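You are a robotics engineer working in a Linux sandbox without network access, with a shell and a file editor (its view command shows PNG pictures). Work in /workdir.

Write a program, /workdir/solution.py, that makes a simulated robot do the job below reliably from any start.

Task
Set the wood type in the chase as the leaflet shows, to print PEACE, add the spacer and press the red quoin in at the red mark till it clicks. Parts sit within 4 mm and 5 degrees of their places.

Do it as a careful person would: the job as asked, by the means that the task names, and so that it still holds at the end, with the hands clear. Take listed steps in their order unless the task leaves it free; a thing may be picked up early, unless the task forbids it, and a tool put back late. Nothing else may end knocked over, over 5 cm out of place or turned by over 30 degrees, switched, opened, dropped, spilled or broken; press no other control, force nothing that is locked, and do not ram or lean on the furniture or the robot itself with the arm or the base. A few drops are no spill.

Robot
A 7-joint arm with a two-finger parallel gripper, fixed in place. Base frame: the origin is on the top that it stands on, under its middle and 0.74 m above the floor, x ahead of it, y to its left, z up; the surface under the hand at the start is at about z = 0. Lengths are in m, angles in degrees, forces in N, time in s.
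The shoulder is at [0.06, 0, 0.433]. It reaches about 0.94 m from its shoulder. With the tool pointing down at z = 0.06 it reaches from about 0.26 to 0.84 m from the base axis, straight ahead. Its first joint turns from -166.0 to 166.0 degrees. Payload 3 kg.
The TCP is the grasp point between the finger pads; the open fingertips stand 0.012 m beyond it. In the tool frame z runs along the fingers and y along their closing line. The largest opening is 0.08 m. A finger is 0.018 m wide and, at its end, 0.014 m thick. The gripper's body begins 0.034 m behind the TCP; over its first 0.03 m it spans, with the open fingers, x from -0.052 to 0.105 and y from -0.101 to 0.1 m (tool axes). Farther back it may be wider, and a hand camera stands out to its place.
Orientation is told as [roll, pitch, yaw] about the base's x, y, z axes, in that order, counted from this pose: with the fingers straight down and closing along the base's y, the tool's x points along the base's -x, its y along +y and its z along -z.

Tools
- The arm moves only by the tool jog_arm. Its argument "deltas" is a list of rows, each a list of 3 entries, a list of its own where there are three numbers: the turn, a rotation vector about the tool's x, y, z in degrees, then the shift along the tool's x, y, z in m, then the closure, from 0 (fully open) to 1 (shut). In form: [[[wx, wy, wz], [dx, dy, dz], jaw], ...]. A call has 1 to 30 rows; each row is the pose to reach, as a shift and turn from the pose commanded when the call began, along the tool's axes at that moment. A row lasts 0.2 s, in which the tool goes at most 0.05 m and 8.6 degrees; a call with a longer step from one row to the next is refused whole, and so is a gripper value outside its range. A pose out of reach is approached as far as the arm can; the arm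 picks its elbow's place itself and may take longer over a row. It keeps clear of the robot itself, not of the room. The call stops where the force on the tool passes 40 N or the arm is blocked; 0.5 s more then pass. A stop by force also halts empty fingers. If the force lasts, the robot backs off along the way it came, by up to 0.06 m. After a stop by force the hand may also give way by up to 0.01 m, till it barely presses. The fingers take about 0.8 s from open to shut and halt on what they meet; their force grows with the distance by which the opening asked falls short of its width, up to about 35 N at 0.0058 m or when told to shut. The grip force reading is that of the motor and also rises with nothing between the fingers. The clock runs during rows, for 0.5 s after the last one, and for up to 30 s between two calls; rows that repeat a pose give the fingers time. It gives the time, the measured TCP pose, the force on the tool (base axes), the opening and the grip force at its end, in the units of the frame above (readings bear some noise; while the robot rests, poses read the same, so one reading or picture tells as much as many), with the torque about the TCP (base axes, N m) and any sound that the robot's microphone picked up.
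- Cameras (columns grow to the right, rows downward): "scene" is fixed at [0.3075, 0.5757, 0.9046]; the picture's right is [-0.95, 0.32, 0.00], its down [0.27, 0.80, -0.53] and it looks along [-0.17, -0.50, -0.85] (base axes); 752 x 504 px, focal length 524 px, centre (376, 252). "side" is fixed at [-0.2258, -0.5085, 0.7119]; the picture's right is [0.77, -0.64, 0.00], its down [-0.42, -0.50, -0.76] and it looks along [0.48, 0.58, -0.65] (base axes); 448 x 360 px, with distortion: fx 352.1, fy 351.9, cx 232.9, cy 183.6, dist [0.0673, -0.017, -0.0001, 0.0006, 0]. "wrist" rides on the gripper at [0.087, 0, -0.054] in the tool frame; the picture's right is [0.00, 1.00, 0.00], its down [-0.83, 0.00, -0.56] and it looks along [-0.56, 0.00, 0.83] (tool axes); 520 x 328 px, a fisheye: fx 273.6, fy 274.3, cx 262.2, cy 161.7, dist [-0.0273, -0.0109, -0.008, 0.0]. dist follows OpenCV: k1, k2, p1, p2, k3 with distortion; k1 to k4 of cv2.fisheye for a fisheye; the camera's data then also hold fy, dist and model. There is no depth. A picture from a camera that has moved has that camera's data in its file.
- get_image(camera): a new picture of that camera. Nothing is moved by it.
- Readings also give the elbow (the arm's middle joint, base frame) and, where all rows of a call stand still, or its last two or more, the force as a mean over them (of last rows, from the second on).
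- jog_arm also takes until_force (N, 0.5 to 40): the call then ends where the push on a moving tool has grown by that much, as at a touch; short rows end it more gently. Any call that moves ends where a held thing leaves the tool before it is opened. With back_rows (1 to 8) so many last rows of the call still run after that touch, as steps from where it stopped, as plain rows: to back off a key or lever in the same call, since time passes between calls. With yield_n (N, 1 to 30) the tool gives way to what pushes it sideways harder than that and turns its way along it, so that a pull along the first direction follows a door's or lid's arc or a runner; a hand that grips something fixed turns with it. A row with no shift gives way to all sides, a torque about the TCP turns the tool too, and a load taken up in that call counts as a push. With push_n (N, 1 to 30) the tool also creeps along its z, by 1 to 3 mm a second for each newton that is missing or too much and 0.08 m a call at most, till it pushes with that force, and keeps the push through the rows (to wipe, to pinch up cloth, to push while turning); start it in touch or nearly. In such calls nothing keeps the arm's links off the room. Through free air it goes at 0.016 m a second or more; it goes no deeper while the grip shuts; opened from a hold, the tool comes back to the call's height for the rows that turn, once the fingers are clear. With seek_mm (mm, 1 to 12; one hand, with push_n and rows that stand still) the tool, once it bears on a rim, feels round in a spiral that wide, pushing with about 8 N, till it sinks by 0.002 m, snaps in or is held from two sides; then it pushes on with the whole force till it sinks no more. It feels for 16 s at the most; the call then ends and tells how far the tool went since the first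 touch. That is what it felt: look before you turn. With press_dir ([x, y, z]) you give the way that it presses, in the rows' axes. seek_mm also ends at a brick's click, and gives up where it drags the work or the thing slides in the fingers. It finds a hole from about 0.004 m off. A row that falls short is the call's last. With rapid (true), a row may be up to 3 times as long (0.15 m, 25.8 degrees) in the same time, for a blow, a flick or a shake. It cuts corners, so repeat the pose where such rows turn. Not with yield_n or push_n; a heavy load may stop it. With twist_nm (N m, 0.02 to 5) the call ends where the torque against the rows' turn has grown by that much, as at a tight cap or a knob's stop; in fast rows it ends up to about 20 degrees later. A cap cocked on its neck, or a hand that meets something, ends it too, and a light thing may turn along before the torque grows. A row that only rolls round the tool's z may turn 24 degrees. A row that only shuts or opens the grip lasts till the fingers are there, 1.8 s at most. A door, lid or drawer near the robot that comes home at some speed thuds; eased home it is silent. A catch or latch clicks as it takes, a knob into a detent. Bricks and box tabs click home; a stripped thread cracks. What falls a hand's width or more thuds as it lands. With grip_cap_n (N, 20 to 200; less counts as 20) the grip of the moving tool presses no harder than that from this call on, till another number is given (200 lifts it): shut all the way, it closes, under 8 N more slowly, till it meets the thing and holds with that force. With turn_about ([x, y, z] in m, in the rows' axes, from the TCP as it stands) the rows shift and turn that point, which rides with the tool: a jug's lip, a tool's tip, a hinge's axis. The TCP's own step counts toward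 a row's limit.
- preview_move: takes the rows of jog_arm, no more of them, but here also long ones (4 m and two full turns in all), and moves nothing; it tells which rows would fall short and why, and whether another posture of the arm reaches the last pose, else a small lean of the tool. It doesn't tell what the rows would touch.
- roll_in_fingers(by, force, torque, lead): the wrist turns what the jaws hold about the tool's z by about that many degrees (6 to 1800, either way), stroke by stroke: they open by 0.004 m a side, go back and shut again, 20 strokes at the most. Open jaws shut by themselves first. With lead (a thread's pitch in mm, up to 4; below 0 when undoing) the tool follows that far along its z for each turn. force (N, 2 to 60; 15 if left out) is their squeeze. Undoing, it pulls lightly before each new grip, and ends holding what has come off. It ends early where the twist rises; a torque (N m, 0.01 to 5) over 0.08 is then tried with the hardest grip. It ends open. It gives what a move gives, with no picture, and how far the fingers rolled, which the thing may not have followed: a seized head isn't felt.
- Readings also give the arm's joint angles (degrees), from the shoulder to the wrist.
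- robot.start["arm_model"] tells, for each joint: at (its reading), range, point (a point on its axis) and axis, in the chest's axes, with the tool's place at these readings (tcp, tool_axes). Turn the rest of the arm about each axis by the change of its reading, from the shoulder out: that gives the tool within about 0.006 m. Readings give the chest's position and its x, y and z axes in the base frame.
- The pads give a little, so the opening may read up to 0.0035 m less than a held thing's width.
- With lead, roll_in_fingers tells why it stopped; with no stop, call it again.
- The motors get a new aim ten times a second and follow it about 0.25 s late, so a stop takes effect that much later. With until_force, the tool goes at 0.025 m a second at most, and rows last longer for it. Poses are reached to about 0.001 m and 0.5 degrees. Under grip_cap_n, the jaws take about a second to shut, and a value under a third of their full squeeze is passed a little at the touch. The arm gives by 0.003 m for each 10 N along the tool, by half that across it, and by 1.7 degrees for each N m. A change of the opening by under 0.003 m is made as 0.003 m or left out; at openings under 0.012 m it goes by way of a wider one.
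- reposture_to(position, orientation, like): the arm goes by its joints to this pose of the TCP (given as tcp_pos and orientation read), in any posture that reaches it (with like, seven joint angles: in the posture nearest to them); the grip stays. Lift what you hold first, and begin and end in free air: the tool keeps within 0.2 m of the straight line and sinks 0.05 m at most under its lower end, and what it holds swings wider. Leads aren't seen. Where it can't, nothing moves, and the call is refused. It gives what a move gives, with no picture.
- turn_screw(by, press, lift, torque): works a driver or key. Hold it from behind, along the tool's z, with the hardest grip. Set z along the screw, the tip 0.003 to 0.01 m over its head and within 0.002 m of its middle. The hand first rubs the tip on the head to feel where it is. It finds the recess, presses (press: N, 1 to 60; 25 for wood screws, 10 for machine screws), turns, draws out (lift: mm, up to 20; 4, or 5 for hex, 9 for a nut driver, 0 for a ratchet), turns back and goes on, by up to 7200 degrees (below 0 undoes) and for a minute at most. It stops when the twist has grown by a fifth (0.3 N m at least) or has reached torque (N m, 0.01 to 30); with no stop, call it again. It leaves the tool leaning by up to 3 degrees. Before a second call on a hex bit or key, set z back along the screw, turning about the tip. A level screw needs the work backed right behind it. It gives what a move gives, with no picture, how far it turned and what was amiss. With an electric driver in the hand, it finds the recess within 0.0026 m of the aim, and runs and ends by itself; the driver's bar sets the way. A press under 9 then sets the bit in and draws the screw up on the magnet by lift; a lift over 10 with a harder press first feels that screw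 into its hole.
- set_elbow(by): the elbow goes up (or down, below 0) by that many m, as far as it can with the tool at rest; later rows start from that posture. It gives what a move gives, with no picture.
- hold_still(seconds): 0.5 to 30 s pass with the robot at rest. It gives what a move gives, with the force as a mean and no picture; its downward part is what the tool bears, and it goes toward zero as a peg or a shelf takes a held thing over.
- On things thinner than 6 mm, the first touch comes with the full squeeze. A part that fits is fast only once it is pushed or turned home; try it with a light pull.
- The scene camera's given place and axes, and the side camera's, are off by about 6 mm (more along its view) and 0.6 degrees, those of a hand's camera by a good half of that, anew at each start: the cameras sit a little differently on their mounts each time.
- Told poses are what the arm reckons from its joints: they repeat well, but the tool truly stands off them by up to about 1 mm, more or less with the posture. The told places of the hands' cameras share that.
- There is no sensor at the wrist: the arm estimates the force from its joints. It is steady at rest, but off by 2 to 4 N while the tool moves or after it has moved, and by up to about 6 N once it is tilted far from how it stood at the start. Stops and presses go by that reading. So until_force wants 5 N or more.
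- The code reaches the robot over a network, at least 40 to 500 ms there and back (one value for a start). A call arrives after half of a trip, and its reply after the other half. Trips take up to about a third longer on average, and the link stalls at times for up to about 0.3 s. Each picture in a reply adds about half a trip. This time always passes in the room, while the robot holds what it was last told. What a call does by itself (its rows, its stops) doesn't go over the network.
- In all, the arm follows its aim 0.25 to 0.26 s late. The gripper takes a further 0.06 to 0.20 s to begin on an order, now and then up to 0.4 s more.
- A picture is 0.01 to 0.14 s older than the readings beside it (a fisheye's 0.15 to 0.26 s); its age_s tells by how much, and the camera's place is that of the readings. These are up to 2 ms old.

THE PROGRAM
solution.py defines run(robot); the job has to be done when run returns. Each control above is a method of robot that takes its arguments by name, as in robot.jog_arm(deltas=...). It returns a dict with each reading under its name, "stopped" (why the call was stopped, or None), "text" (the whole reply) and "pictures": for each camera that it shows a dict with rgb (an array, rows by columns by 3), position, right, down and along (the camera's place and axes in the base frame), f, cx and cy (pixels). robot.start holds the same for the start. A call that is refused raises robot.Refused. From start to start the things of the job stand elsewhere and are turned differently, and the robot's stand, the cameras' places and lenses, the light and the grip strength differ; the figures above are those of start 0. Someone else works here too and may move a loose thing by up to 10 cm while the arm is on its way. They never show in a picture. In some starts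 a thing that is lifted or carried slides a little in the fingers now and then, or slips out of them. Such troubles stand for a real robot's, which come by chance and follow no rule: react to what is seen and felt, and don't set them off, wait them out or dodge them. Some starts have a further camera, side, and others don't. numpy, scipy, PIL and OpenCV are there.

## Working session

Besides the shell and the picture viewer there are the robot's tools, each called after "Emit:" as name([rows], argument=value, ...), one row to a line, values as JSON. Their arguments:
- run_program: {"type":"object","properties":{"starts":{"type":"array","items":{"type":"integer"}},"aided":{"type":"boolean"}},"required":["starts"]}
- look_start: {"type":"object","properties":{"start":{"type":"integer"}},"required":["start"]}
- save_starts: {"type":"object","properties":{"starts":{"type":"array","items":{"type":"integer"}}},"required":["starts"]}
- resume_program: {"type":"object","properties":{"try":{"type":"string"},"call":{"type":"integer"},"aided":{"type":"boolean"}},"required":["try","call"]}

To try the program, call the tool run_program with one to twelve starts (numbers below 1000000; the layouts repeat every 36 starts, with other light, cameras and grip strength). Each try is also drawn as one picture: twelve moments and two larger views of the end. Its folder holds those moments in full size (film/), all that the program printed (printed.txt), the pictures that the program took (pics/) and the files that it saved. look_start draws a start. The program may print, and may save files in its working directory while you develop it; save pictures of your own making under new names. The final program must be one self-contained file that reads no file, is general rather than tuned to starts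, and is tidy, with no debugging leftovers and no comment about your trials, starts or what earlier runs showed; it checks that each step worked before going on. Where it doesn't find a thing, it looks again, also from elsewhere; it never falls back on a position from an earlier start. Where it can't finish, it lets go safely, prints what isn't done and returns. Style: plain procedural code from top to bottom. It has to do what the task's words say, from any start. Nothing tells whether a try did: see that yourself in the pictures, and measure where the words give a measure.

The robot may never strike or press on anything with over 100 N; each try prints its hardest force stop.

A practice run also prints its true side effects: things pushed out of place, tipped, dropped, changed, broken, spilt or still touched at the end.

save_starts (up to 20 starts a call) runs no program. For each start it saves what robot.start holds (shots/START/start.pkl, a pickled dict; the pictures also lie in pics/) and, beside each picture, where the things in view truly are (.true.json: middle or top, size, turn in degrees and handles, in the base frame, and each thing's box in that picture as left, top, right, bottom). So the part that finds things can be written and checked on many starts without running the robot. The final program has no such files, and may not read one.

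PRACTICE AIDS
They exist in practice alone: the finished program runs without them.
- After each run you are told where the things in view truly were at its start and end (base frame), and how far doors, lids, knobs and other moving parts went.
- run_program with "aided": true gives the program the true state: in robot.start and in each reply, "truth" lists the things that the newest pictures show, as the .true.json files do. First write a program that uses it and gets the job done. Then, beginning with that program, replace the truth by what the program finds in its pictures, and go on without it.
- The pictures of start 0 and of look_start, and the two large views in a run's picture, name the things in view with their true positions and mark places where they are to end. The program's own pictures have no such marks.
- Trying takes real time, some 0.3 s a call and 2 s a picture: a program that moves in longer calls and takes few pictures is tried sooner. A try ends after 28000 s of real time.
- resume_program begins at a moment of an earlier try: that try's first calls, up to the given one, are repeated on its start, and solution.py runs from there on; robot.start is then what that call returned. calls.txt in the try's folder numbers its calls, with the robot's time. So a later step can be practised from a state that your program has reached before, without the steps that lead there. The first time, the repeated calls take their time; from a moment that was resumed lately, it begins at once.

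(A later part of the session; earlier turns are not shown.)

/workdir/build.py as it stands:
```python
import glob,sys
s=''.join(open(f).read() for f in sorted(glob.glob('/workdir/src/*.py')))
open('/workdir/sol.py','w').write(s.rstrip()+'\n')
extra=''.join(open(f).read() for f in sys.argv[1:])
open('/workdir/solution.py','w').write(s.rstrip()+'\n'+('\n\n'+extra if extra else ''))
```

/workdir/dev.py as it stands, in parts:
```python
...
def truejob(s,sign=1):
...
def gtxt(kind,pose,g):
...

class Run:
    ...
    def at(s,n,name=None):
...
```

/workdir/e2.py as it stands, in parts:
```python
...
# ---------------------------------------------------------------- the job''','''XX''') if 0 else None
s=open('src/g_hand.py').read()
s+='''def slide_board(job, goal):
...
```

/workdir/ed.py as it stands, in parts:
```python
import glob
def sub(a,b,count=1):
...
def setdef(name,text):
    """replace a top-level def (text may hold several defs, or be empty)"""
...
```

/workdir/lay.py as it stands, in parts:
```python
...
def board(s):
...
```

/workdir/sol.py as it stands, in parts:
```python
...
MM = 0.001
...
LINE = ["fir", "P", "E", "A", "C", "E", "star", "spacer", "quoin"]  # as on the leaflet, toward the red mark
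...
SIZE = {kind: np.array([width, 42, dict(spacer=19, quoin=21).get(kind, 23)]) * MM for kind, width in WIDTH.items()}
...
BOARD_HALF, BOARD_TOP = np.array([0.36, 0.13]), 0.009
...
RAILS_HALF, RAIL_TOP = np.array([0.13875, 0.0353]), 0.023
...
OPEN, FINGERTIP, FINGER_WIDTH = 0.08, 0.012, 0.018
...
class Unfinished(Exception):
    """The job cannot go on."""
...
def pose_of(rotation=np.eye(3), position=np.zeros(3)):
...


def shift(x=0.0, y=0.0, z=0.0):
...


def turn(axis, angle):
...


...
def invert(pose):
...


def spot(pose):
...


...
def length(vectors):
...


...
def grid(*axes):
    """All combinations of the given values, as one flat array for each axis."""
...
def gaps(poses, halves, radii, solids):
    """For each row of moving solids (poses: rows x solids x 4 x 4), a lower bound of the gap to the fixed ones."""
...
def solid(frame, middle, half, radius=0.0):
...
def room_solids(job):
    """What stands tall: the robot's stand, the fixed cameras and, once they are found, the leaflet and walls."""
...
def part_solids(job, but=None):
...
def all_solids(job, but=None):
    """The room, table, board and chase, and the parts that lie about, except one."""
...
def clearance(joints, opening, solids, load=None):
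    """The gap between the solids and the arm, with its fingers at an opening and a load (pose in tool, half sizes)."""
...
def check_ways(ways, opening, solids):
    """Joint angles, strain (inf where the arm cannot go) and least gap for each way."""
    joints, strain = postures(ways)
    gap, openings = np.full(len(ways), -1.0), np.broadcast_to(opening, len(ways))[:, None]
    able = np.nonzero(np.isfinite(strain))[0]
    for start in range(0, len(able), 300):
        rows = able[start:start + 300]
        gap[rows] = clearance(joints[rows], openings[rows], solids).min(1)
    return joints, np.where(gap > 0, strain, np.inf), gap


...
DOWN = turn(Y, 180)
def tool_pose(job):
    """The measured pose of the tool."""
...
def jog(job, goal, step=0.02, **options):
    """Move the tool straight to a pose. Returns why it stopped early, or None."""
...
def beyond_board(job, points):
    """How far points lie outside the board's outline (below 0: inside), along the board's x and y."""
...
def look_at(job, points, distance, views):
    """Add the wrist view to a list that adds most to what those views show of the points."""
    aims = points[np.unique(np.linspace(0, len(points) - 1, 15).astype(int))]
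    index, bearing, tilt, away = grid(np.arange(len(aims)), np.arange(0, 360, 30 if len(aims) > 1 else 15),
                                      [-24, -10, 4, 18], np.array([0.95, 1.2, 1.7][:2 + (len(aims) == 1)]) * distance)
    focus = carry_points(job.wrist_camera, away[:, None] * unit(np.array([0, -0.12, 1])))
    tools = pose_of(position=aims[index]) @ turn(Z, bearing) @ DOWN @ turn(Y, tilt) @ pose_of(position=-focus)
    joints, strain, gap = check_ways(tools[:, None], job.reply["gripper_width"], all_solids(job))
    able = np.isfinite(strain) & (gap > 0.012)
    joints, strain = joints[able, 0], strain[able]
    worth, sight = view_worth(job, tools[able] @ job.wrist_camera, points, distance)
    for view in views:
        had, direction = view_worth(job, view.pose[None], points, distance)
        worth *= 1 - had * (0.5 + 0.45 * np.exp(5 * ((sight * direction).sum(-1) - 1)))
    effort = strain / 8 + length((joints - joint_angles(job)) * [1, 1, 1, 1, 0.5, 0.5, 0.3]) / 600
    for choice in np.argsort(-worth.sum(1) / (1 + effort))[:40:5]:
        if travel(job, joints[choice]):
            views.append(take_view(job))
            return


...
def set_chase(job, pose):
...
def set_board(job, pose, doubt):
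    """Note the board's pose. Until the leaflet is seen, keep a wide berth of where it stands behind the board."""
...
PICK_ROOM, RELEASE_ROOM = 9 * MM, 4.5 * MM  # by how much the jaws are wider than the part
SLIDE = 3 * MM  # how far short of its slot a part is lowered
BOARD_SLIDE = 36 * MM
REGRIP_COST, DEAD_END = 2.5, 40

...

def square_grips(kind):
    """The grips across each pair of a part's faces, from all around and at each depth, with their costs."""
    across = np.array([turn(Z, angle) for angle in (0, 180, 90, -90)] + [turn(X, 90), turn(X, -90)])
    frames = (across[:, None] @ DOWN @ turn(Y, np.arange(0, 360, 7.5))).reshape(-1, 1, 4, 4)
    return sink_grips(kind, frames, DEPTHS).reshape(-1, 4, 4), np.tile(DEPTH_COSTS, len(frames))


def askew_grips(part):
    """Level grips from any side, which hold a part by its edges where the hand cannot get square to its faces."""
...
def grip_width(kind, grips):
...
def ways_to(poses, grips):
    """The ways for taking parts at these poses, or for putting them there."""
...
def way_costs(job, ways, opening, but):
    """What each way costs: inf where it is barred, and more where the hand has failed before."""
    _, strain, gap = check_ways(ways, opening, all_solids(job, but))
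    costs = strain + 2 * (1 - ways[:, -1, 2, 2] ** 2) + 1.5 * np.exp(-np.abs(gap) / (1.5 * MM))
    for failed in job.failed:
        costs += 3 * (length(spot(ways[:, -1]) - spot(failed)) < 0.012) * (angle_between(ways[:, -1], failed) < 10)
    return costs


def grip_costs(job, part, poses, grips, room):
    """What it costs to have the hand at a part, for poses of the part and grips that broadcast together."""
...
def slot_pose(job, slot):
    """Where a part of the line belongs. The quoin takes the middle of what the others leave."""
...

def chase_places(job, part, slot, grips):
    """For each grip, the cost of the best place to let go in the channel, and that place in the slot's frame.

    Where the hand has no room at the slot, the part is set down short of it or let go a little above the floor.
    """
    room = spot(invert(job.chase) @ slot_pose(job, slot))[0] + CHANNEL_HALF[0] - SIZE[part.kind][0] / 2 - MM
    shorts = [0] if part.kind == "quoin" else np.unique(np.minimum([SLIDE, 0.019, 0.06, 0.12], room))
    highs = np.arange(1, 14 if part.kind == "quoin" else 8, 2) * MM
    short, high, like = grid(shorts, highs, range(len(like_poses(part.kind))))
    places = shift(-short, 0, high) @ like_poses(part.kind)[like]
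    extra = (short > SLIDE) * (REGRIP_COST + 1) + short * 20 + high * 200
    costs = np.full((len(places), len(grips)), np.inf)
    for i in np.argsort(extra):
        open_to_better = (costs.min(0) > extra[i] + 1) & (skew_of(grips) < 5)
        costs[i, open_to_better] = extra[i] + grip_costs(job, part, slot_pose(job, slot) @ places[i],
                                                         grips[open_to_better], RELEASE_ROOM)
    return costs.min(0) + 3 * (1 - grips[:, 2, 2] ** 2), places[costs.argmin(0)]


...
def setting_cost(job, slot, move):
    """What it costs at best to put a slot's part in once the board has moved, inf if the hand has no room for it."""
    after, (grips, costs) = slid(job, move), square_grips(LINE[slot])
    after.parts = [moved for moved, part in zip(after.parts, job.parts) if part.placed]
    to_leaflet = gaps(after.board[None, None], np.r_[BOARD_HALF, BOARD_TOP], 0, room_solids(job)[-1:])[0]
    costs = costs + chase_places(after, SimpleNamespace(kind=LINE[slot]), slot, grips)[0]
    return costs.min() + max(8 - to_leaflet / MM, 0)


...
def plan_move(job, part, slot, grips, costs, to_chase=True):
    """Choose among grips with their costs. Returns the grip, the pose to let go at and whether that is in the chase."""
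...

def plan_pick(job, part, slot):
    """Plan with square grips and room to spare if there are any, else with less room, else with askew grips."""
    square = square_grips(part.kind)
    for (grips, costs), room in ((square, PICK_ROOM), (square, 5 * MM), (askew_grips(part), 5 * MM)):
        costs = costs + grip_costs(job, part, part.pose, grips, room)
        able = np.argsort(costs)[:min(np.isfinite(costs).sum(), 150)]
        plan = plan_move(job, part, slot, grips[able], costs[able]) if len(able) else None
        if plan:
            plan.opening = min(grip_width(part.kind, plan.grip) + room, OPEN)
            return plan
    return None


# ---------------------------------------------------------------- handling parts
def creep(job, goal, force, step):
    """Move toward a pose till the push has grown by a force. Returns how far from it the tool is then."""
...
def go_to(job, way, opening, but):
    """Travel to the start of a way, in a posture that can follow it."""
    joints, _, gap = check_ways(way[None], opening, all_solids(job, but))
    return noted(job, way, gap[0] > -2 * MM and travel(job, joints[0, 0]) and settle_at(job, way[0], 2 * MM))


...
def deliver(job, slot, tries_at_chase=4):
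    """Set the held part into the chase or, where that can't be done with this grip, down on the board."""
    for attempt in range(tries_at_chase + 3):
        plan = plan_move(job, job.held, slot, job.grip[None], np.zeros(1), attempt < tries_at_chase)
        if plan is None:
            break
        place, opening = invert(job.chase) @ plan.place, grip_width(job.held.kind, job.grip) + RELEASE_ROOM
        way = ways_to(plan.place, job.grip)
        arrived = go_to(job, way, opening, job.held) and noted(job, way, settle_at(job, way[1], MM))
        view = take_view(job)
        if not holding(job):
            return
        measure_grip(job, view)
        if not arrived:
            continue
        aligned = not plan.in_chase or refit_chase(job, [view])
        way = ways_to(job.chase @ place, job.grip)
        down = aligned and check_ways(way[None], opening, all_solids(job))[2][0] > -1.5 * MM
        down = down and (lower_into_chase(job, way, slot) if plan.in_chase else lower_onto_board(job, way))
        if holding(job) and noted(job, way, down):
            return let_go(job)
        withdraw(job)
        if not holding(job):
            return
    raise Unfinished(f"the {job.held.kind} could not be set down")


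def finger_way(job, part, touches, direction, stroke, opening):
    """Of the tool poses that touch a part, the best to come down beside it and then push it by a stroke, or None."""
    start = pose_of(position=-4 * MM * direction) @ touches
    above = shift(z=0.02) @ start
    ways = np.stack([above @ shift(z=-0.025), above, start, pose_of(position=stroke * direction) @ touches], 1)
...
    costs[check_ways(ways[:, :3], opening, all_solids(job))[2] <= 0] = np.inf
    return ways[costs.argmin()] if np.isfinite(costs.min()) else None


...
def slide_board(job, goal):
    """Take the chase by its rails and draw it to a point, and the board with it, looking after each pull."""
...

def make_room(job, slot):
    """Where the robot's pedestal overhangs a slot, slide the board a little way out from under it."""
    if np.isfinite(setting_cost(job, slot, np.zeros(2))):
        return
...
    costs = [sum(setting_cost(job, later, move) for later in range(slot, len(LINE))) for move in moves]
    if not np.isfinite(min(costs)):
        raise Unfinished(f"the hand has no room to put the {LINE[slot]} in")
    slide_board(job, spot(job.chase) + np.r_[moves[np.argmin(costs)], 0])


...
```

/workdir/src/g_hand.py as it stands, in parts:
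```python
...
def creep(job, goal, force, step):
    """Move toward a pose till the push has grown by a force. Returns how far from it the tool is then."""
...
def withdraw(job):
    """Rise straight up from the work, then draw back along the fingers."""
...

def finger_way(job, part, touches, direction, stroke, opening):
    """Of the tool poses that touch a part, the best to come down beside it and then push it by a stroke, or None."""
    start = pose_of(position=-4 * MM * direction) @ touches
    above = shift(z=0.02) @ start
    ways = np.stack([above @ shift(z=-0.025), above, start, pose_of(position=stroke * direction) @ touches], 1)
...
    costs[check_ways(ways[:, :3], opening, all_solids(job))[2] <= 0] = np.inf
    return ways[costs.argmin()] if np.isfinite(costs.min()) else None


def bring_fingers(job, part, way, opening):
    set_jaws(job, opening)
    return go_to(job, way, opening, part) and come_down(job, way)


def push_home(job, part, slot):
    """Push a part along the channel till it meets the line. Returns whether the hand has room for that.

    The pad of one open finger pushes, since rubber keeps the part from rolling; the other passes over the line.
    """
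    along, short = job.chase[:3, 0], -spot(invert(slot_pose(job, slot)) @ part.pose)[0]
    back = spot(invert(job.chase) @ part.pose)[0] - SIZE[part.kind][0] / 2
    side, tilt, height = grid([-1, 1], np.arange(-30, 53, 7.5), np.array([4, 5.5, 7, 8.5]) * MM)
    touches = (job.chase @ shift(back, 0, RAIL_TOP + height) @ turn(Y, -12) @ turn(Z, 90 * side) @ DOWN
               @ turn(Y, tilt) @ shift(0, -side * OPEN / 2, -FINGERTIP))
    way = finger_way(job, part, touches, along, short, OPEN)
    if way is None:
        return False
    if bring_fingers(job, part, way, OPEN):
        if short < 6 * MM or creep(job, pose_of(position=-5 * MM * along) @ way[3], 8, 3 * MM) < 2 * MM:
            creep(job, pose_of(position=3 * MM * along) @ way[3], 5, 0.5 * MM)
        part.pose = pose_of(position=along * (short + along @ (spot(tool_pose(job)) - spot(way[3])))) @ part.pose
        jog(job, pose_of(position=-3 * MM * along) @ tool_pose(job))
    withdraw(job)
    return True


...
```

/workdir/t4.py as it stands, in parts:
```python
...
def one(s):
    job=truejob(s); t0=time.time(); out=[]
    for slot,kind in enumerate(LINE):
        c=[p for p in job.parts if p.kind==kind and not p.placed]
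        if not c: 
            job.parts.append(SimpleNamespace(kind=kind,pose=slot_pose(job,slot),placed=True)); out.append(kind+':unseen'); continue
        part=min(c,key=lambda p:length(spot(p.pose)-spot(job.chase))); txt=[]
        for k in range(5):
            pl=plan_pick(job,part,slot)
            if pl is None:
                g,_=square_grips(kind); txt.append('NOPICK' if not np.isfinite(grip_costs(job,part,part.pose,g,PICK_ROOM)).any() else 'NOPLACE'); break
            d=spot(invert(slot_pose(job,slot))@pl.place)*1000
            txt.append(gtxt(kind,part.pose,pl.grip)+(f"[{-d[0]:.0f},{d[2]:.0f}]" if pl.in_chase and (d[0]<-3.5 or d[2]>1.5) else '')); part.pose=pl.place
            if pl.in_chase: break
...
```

View /workdir/v/a.png

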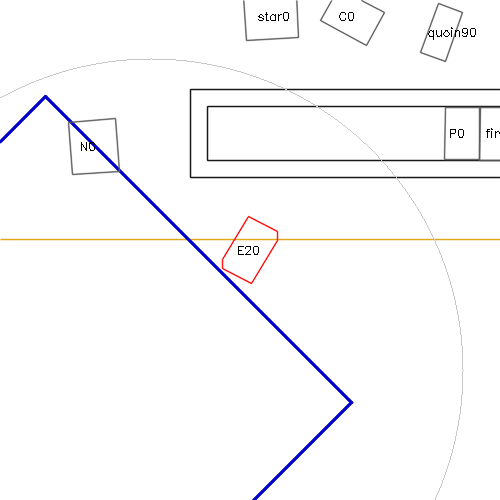

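```bash
cd /workdir && cat > e4.py <<'E'
from ed import *
sub('''def square_grips(kind):
    """The grips across each pair of a part's faces, from all around and at each depth, with their costs."""''','''def square_grips(kind, step=7.5):
    """The grips across each pair of a part's faces, from all around and at each depth, with their costs."""''')
sub("turn(Y, np.arange(0, 360, 7.5))).reshape(-1, 1, 4, 4)","turn(Y, np.arange(0, 360, step))).reshape(-1, 1, 4, 4)")
sub('''    square = square_grips(part.kind)
    for (grips, costs), room in ((square, PICK_ROOM), (square, 5 * MM), (askew_grips(part), 5 * MM)):''',
'''    for (grips, costs), room in ((square_grips(part.kind), PICK_ROOM), (square_grips(part.kind, 1.5), 5 * MM),
                                 (askew_grips(part), 5 * MM)):''')
s=open('src/g_hand.py').read(); i=s.index('def finger_way'); j=s.index('def bring_fingers'); fw=s[i:j]
setdef('finger_way','')
setdef('push_home','''
def push_home(job, part, slot):
    """Push a part along the channel till it meets the line. Returns whether the hand has room for that."""
    along, short = job.chase[:3, 0], -spot(invert(slot_pose(job, slot)) @ part.pose)[0]
    way = pushing_way(job, part, slot, short)
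    if way is None:
        return False
    if bring_fingers(job, part, way, OPEN):
        if short < 6 * MM or creep(job, pose_of(position=-5 * MM * along) @ way[3], 8, 3 * MM) < 2 * MM:
            creep(job, pose_of(position=3 * MM * along) @ way[3], 5, 0.5 * MM)
        part.pose = pose_of(position=along * (short + along @ (spot(tool_pose(job)) - spot(way[3])))) @ part.pose
        jog(job, pose_of(position=-3 * MM * along) @ tool_pose(job))
    withdraw(job)
    return True
''')
sub('''def chase_places(job''',fw+'''def pushing_way(job, part, slot, short):
    """The way for pushing a part home that stands short of its slot, or None.

    The pad of one open finger pushes, since rubber keeps the part from rolling; the other passes over the line.
    """
    back = spot(invert(job.chase) @ slot_pose(job, slot))[0] - short - SIZE[part.kind][0] / 2
    side, tilt, height = grid([-1, 1], np.arange(-30, 53, 7.5), np.array([4, 5.5, 7, 8.5]) * MM)
    touches = (job.chase @ shift(back, 0, RAIL_TOP + height) @ turn(Y, -12) @ turn(Z, 90 * side) @ DOWN
               @ turn(Y, tilt) @ shift(0, -side * OPEN / 2, -FINGERTIP))
    return finger_way(job, part, touches, job.chase[:3, 0], short, OPEN)


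def chase_places(job''')
sub('''    highs = np.arange(1, 14''','''    shorts = [short for short in shorts if short <= SLIDE or pushing_way(job, part, slot, short) is not None]
    highs = np.arange(1, 14''')
sub("BOARD_SLIDE = 36 * MM","BOARD_SLIDE = 43 * MM")
E
python3 e4.py; python3 build.py hook_log.py; cat > t6.py <<'E'
from dev import *
R=Run('020_start30'); job=R.at(113,'inspect>'); part=min(job.parts,key=lambda p:length(spot(p.pose)-[.185,.013,.019]))
t=time.time(); pl=plan_pick(job,part,2); print(pl and (gtxt('E',part.pose,pl.grip),pl.cost,check_ways(ways_to(part.pose,pl.grip)[None],pl.opening,all_solids(job,part))[2]),time.time()-t)
job=truejob(25); b0=job.board; L=job.leaflet
for dx,dy in [(0,0),(37,21),(30,30),(21,37),(0,43),(100,0)]:
    job.parts=[]; set_board(job,b0@shift(dx*MM,dy*MM),.004); job.leaflet=L; out=[]
    for slot,kind in enumerate(LINE):
        part=SimpleNamespace(kind=kind,pose=slot_pose(job,slot),placed=True)
        if slot>=4:
            g,c=square_grips(kind); cost,pl=chase_places(job,part,slot,g); i=(cost+c).argmin(); d=spot(pl[i])*1000
            out.append(f"{kind}:{gtxt(kind,part.pose@pl[i],g[i])}[{-d[0]:.0f},{d[2]:.0f}]{(cost+c)[i]:.1f}")
        job.parts.append(part)
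    print(dx,dy,*out)
E
python3 t6.py
```

```text
None 0.21856403350830078
0 0 C:y30[3,3]3.5 E:y-0[3,1]inf star:y-0[3,1]inf spacer:y-0[3,1]inf quoin:y-0[-0,1]inf
37 21 C:y-22[3,3]2.5 E:y-22[3,3]2.8 star:y30[3,3]3.5 spacer:x37[18,5]7.6 quoin:x-38[-0,13]4.9
30 30 C:y15[3,3]2.3 E:y-22[3,3]2.8 star:y30[3,3]3.4 spacer:x30[18,5]6.8 quoin:x-30[-0,13]4.3
21 37 C:y15[3,3]2.2 E:y-22[3,3]2.8 star:y30[3,3]3.4 spacer:x-22[18,5]6.4 quoin:x-22[-0,11]3.9
0 43 C:y-22[3,3]2.6 E:y22[3,3]2.9 star:y37[3,5]4.0 spacer:x15[18,5]6.2 quoin:x15[-0,11]3.5
100 0 C:y7[3,1]1.6 E:y15[3,3]2.2 star:y-22[3,3]2.7 spacer:y30[3,5]3.7 quoin:y30[-0,3]3.5
```

```bash
cd /workdir && cat > t6.py <<'E'
from dev import *
np.set_printoptions(precision=1,suppress=True,linewidth=170)
R=Run('020_start30'); job=R.at(113,'inspect>'); p=min(job.parts,key=lambda p:length(spot(p.pose)-[.185,.013,.019]))
g=square_grips('E',1.5)[0]; ways=ways_to(p.pose,g); S=all_solids(job,p); J,st,gap=check_ways(ways,grip_width(p.kind,g)+5*MM,S)
for i in np.argsort(-gap)[:10]:
    T=ways[i,-1]; gs=np.array([clearance(J[i],.031,[s]) for s in S])*1000; k=np.argsort(gs.min(1))[:3]
    print('gap %.1f'%(gap[i]*1000),'tilt %.1f'%np.degrees(np.arcsin(T[2,0])),'z%.1f'%(T[2,3]*1000),[(int(a),gs[a].round(0).tolist()) for a in k])
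print([(i,spot(s[0]).round(2).tolist()) for i,s in enumerate(S)][6:16])
E
python3 t6.py
```

```text
gap -0.1 tilt 41.9 z36.1 [(4, [17.0, -0.0, 8.0]), (3, [24.0, 1.0, 0.0]), (14, [39.0, 25.0, 1.0])]
gap -0.4 tilt 43.4 z36.3 [(14, [37.0, 24.0, -0.0]), (4, [21.0, 4.0, 12.0]), (3, [29.0, 5.0, 4.0])]
gap -1.6 tilt 41.9 z34.4 [(4, [15.0, -2.0, 7.0]), (3, [22.0, -1.0, -1.0]), (14, [37.0, 24.0, -1.0])]
gap -1.8 tilt 44.8 z36.6 [(14, [35.0, 23.0, -2.0]), (13, [44.0, 32.0, 7.0]), (4, [26.0, 8.0, 15.0])]
gap -2.0 tilt 43.4 z34.7 [(14, [35.0, 22.0, -2.0]), (4, [19.0, 2.0, 10.0]), (3, [26.0, 3.0, 2.0])]
gap -3.1 tilt 41.9 z33.0 [(3, [20.0, -2.0, -3.0]), (4, [14.0, -3.0, 6.0]), (14, [36.0, 22.0, -2.0])]
gap -3.4 tilt 44.8 z35.0 [(14, [33.0, 21.0, -3.0]), (13, [42.0, 30.0, 6.0]), (4, [24.0, 6.0, 14.0])]
gap -3.5 tilt 43.4 z33.3 [(14, [34.0, 21.0, -3.0]), (4, [18.0, 1.0, 9.0]), (3, [25.0, 1.0, 1.0])]
gap -3.8 tilt 40.4 z35.9 [(4, [12.0, -4.0, 5.0]), (3, [20.0, -2.0, -4.0]), (14, [41.0, 27.0, 2.0])]
gap -3.9 tilt 46.3 z36.2 [(14, [32.0, 21.0, -4.0]), (13, [41.0, 30.0, 5.0]), (12, [46.0, 33.0, 9.0])]
[(6, [0.51, -0.4, 0.85]), (7, [0.08, -0.29, 1.29]), (8, [0.98, 0.68, 1.0]), (9, [-0.42, 0.81, 1.0]), (10, [0.56, 0.24, 0.12]), (11, [0.0, 0.0, -0.5]), (12, [0.35, 0.05, 0.0]), (13, [0.31, 0.01, 0.0]), (14, [0.31, 0.01, 0.0]), (15, [0.33, 0.13, 0.02])]
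```

```bash
cd /workdir && cat > e5.py <<'E'
from ed import *
sub('''    return joints, np.where(gap > 0, strain, np.inf), gap''','''    return joints, strain, gap''')
sub('''    """Joint angles, strain (inf where the arm cannot go) and least gap for each way."""''','''    """Joint angles, strain and least gap for each way; the gap is -1 where the arm cannot go."""''')
sub("able = np.isfinite(strain) & (gap > 0.012)","able = gap > 0.012")
sub('''    costs = strain + 2 * (1 - ways[:, -1, 2, 2] ** 2) + 1.5 * np.exp(-np.abs(gap) / (1.5 * MM))
''','''    tightness = np.where(gap > 0, 1.5 * np.exp(-np.abs(gap) / (1.5 * MM)), GRAZE_COST - 2 * gap / MM)
    costs = np.where(gap > -LEEWAY, strain + tightness + 2 * (1 - ways[:, -1, 2, 2] ** 2), np.inf)
''')
sub("REGRIP_COST, DEAD_END = 2.5, 40","LEEWAY = 2 * MM  # how much of the solids' margins may be given up when there is no other way\nREGRIP_COST, GRAZE_COST, DEAD_END = 2.5, 12, 40")
sub("gap[0] > -2 * MM and travel","gap[0] > -LEEWAY - MM and travel")
sub("all_solids(job))[2][0] > -1.5 * MM","all_solids(job))[2][0] > -LEEWAY")
setdef('plan_pick','''
def plan_pick(job, part, slot):
    """Plan with square grips and room to spare, and if that is costly also with less room and with askew grips."""
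    best = None
    for (grips, costs), room, extra in ((square_grips(part.kind), PICK_ROOM, 0),
                                        (square_grips(part.kind, 1.5), 5 * MM, 4), (askew_grips(part), 5 * MM, 8)):
        costs = costs + extra + grip_costs(job, part, part.pose, grips, room)
        able = np.argsort(costs)[:min(np.isfinite(costs).sum(), 150)]
        plan = plan_move(job, part, slot, grips[able], costs[able]) if len(able) else None
        if plan and (best is None or plan.cost < best.cost):
            best = SimpleNamespace(**vars(plan), opening=min(grip_width(part.kind, plan.grip) + room, OPEN))
        if best and best.cost < GRAZE_COST + extra:
            break
    return best
''')
sub("if np.isfinite(setting_cost(job, slot, np.zeros(2))):","if setting_cost(job, slot, np.zeros(2)) < GRAZE_COST:")
sub('''    moves = (job.board @ turn(Z, np.arange(0, 360, 30)))[:, :2, 0] * BOARD_SLIDE
    costs = [sum(setting_cost(job, later, move) for later in range(slot, len(LINE))) for move in moves]
    if not np.isfinite(min(costs)):
        raise Unfinished(f"the hand has no room to put the {LINE[slot]} in")
    slide_board(job, spot(job.chase) + np.r_[moves[np.argmin(costs)], 0])
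''','''    goals = np.r_[spot(job.chase)[None], origin + (job.board @ turn(Z, np.arange(0, 360, 30)))[:, :3, 0] * BOARD_SLIDE]
    costs = [sum(setting_cost(job, later, (goal - goals[0])[:2]) for later in range(slot, len(LINE))) for goal in goals]
    if np.argmin(costs):
        slide_board(job, goals[np.argmin(costs)])
''')
sub("def make_room(job, slot):","def make_room(job, slot, origin):")
sub("make_room(job, slot)\n","make_room(job, slot, origin)\n")
sub('''    after.parts = [moved for moved, part in zip(after.parts, job.parts) if part.placed]
    to_leaflet = gaps(after.board[None, None], np.r_[BOARD_HALF, BOARD_TOP], 0, room_solids(job)[-1:])[0]
    costs = costs + chase_places(after, SimpleNamespace(kind=LINE[slot]), slot, grips)[0]
    return costs.min() + max(8 - to_leaflet / MM, 0)
''','''    poses, halves, _ = zip(solid(after.board, (0, 0, 0), (*BOARD_HALF, BOARD_TOP)), *part_solids(after))
    to_leaflet = gaps(np.array([poses]), np.array(halves), 0, room_solids(job)[-1:])[0]
    after.parts = [moved for moved, part in zip(after.parts, job.parts) if part.placed]
    costs = costs + chase_places(after, SimpleNamespace(kind=LINE[slot]), slot, grips)[0]
    return costs.min() + max(15 - to_leaflet / MM, 0) / 3 * bool(np.any(move))
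''')
sub("def pushing_way(job, part, slot, short):","def pushing_way(job, part, slot, short):")
sub("if short <= SLIDE or pushing_way(job, part, slot, short) is not None]","if short <= SLIDE or pushing_way(job, part, slot, short) is not None]")
sub('''    return ways[costs.argmin()] if np.isfinite(costs.min()) else None''','''    return ways[costs.argmin()] if np.isfinite(costs.min()) else None''')
E
python3 e5.py; python3 build.py hook_log.py; cat > t6.py <<'E'
from dev import *
R=Run('020_start30'); job=R.at(113,'inspect>'); part=min(job.parts,key=lambda p:length(spot(p.pose)-[.185,.013,.019]))
t=time.time(); pl=plan_pick(job,part,2); print(pl and (gtxt('E',part.pose,pl.grip),pl.cost,check_ways(ways_to(part.pose,pl.grip)[None],pl.opening,all_solids(job,part))[2]),time.time()-t)
E
python3 t6.py; python3 - <<'E'
s=open('/workdir/t4.py').read()
s=s.replace("        part=min(c,","        make_room(job,slot,origin)\n        part=min(c,").replace("    for slot,kind in enumerate(LINE):","""    origin=spot(job.chase)
    def slide(job,goal):
        m=shift(*(goal-spot(job.chase))[:2]); out.append(f'SLIDE{((goal-origin)@job.chase[:3,:2]*1000).round()}')
        for p in job.parts: p.pose=p.pose if p.placed or beyond_board(job,spot(p.pose)[None])[0,1]>0 and (invert(job.board)@p.pose)[1,3]<0 else m@p.pose
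        job.board=m@job.board; set_chase(job,m@job.chase)
    sol.slide_board=slide
    for slot,kind in enumerate(LINE):""").replace("else ''));","else '')+(f'!{pl.cost:.0f}' if pl.cost>12 else ''));")
open('/workdir/t4.py','w').write(s)
E
time python3 t4.py | grep "!\|SLIDE\|LOOP\|NOP"
```

```text
('x42', np.float64(19.322032281338274), array([-0.00012007])) 2.138558864593506multiprocessing.pool.RemoteTraceback: 
"""
Traceback (most recent call last):
  File "/workdir/t4.py", line 15, in one
    make_room(job,slot,origin)
    ~~~~~~~~~^^^^^^^^^^^^^^^^^
  File "/workdir/sol.py", line 1581, in make_room
    if setting_cost(job, slot, np.zeros(2)) < GRAZE_COST:
       ~~~~~~~~~~~~^^^^^^^^^^^^^^^^^^^^^^^^
  File "/workdir/sol.py", line 1185, in setting_cost
    to_leaflet = gaps(np.array([poses]), np.array(halves), 0, room_solids(job)[-1:])[0]
                 ~~~~^^^^^^^^^^^^^^^^^^^^^^^^^^^^^^^^^^^^^^^^^^^^^^^^^^^^^^^^^^^^^^^
  File "/workdir/sol.py", line 162, in gaps
    gap[f, row, m] = np.maximum(gap[f, row, m], apart.max(1, initial=-1) - rounding[f, 0, m])
                                                                           ~~~~~~~~^^^^^^^^^
IndexError: index 2 is out of bounds for axis 2 with size 1
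"""

The above exception was the direct cause of the following exception:

Traceback (most recent call last):
  File "/workdir/t4.py", line 30, in <module>
    with Pool(2) as p: print('\n'.join(p.map(one,S,1)))
                                       ~~~~~^^^^^^^^^
IndexError: index 2 is out of bounds for axis 2 with size 1

real	0m22.876s
user	0m41.113s
sys	0m1.875s
```

```bash
cd /workdir && cat > e6.py <<'E'
from ed import *
sub('''    poses, halves, _ = zip(solid(after.board, (0, 0, 0), (*BOARD_HALF, BOARD_TOP)), *part_solids(after))
    to_leaflet = gaps(np.array([poses]), np.array(halves), 0, room_solids(job)[-1:])[0]
''','''    moving = [solid(after.board, (0, 0, 0), (*BOARD_HALF, BOARD_TOP))] + part_solids(after)
    poses, halves, radii = (np.array(column) for column in zip(*moving))
    to_leaflet = gaps(poses[None], halves, radii, room_solids(job)[-1:])[0]
''')
sub('''    costs = way_costs(job, ways, opening, part) + 200 * touches[:, 2, 3]
    costs[check_ways(ways[:, :3], opening, all_solids(job))[2] <= 0] = np.inf
    return ways[costs.argmin()] if np.isfinite(costs.min()) else None''','''    costs = way_costs(job, ways, opening, part)
    costs[(costs > GRAZE_COST) | (check_ways(ways[:, :3], opening, all_solids(job))[2] <= 0)] = np.inf
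    return ways[np.argmin(costs + 200 * touches[:, 2, 3])] if np.isfinite(costs.min()) else None''')
E
python3 e6.py; python3 build.py hook_log.py; time python3 t4.py | grep "!\|SLIDE\|LOOP\|NOP"
```

```text
1 13s fir:x-0[3,3] P:y-0 E:y-30>y-0 A:y-0 C:x-11>y-0 E:x52!14>y0 star:y-0 spacer:y7[3,3] quoin:y8!16>y45>y7
2 17s fir:y-0 P:y-8!14>y-0 E:y-0 A:x15>y-0 C:y-0 E:x-22>y7 star:y1[3,3] spacer:x-4[18,5] quoin:y-30!21>y-30>x15[-0,11]
8 16s fir:x-7[3,3] P:x-7>y-0 E:y-0 A:y4 C:y22[3,3] E:y38>y-8 star:y-22[3,3] spacer:x15[18,3] quoin:y12!19>y-30>x15[-0,11]
9 10s fir:x-3 P:x3>y-0 E:y-0 A:y-0 C:y-0 E:y-0 star:y-0 spacer:y-0 quoin:z-0!15>y52>y-0
13 11s fir:x19 P:y-0!14>y-38>y-0 E:y22>y0 A:x23>y-0 C:x18[19,1] E:y15 star:y-0 spacer:y-0 quoin:y52[-0,5]
14 17s fir:x22[3,3] P:x15[19,3] E:x15[19,3] A:x-8[19,1] C:x-0[19,1] E:y13 star:y-0 spacer:y-0 quoin:z-15!16>y45>y-0
17 12s fir:x6 P:y-0 E:y-0 A:y-0 C:x-0[19,1] E:y-22[3,3] star:y10 spacer:z-22!19>x37>y-0 quoin:z-0!15>y-30>y-0
19 11s fir:x-0 P:y-0 E:y22>y-0 A:x-26>y-0 C:y-0 E:y-0 star:x-7>y-0 spacer:y22[3,5] quoin:y7!15>y45>y-0
21 16s fir:x-0 P:x-8!13>y-0 E:y-0 A:x-26>y-0 C:y-0 E:z-8!16>y37>y-8 star:x-0>y22[3,3] spacer:x15[18,3] quoin:y-26>x15[-0,11]
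24 14s fir:y-0 P:y-0 E:y-0 A:x40>y-0 C:y-0 E:y-0 star:x14[19,1] spacer:z45!17>x37>y-0 quoin:z23!16>y-30>y-0
25 26s fir:x-0!13>x7 P:y-8>y7 E:y22[3,3] A:y-9[3,3] C:y-11>y30[3,3] SLIDE[37. 21.] E:y22[3,3] star:x-0>y30[3,3] spacer:x22[18,5] quoin:y-23>x37[-0,13]
26 9s fir:x-0 P:y-0 E:y7[3,3] A:y-0 C:y-0 E:y-15 star:y-0 spacer:y-0 quoin:z-0!15>y52>y-0
27 9s fir:y12 P:y-0 E:y-0 A:y-0 C:y-0 E:y-0 star:y-0 spacer:y22[3,5] quoin:y20!15>y45>y-0
29 7s fir:x-0 P:y-0 E:y-0 A:y-0 C:y-3 E:y-22[3,3] star:y19 spacer:y15[3,3] quoin:y37!15>y-0
32 11s fir:y-0!18>x0 P:x-0[19,1] E:y7 A:y-0 C:y-0 E:y32>y0 star:y-0 spacer:y22[3,5] quoin:y45>y-0
33 10s fir:x-0 P:x-8>y-0 E:y-8 A:x7[19,1] C:y-0 E:y-7 star:y-0 spacer:y-0 quoin:z7!15>y45>y-0
34 23s fir:y7 P:x-0>y7 E:x-0>y22[3,3] A:y-0>y22[3,3] C:y30[3,3] SLIDE[37. 21.] E:x6[19,1] star:x22>y30[3,3] spacer:x-23[18,7] quoin:x37[-0,13]
35 11s fir:y0>x-0 P:y34>y-0 E:y-0 A:x7[19,1] C:y-17>y0 E:y-8[3,5] star:y-0 spacer:y-0 quoin:z-0!15>y52[-0,7]
real	3m16.477s
user	6m8.647s
sys	0m10.541s
```

```bash
cd /workdir && python3 - <<'E'
from ed import *
sub("REGRIP_COST, GRAZE_COST, DEAD_END = 2.5, 12, 40","REGRIP_COST, GRAZE_COST, DEAD_END = 2.5, 25, 60")
sub("if best and best.cost < GRAZE_COST + extra:","if best and best.cost < GRAZE_COST:")
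E
python3 build.py hook_log.py; sed -i 's/pl.cost>12/pl.cost>22/' t4.py; python3 t4.py 25 34 30 29 2 21 32 1
```

```text
25 26s fir:x-0>x7 P:y-8>y7 E:y22[3,3] A:y-9[3,3] C:y-11>y30[3,3] SLIDE[37. 21.] E:y22[3,3] star:x-0>y30[3,3] spacer:x22[18,5] quoin:y-23>x37[-0,13]
34 24s fir:y7 P:x-0>y7 E:x-0>y22[3,3] A:y-0>y22[3,3] C:y30[3,3] SLIDE[37. 21.] E:x6[19,1] star:x22>y30[3,3] spacer:x-23[18,7] quoin:x37[-0,13]
30 6s fir:y-0 P:y-0 E:x43>y-0 A:y1 C:y7 E:y15[3,3] star:y22[3,3] spacer:y30[3,5] quoin:y-23>y30[-0,3]
29 6s fir:x-0 P:y-0 E:y-0 A:y-0 C:y-3 E:y-22[3,3] star:y19 spacer:y15[3,3] quoin:y-0>y52[-0,7]
2 13s fir:y-0 P:y-8>y-0 E:y-0 A:x15>y-0 C:y-0 E:x-22>y7 star:y1[3,3] spacer:x-4[18,5] quoin:y-30>y-30>x15[-0,11]
21 14s fir:x-0 P:x-8>y-0 E:y-0 A:x-26>y-0 C:y-0 E:z-8>y37>y-8 star:x-0>y22[3,3] spacer:x15[18,3] quoin:y-26>x15[-0,11]
32 10s fir:y-0>x0 P:x-0[19,1] E:y7 A:y-0 C:y-0 E:y32>y0 star:y-0 spacer:y22[3,5] quoin:y45>y-0
1 11s fir:x-0[3,3] P:y-0 E:y-30>y-0 A:y-0 C:x-11>y-0 E:x52>y0 star:y-0 spacer:y7[3,3] quoin:y8>y45>y7
```

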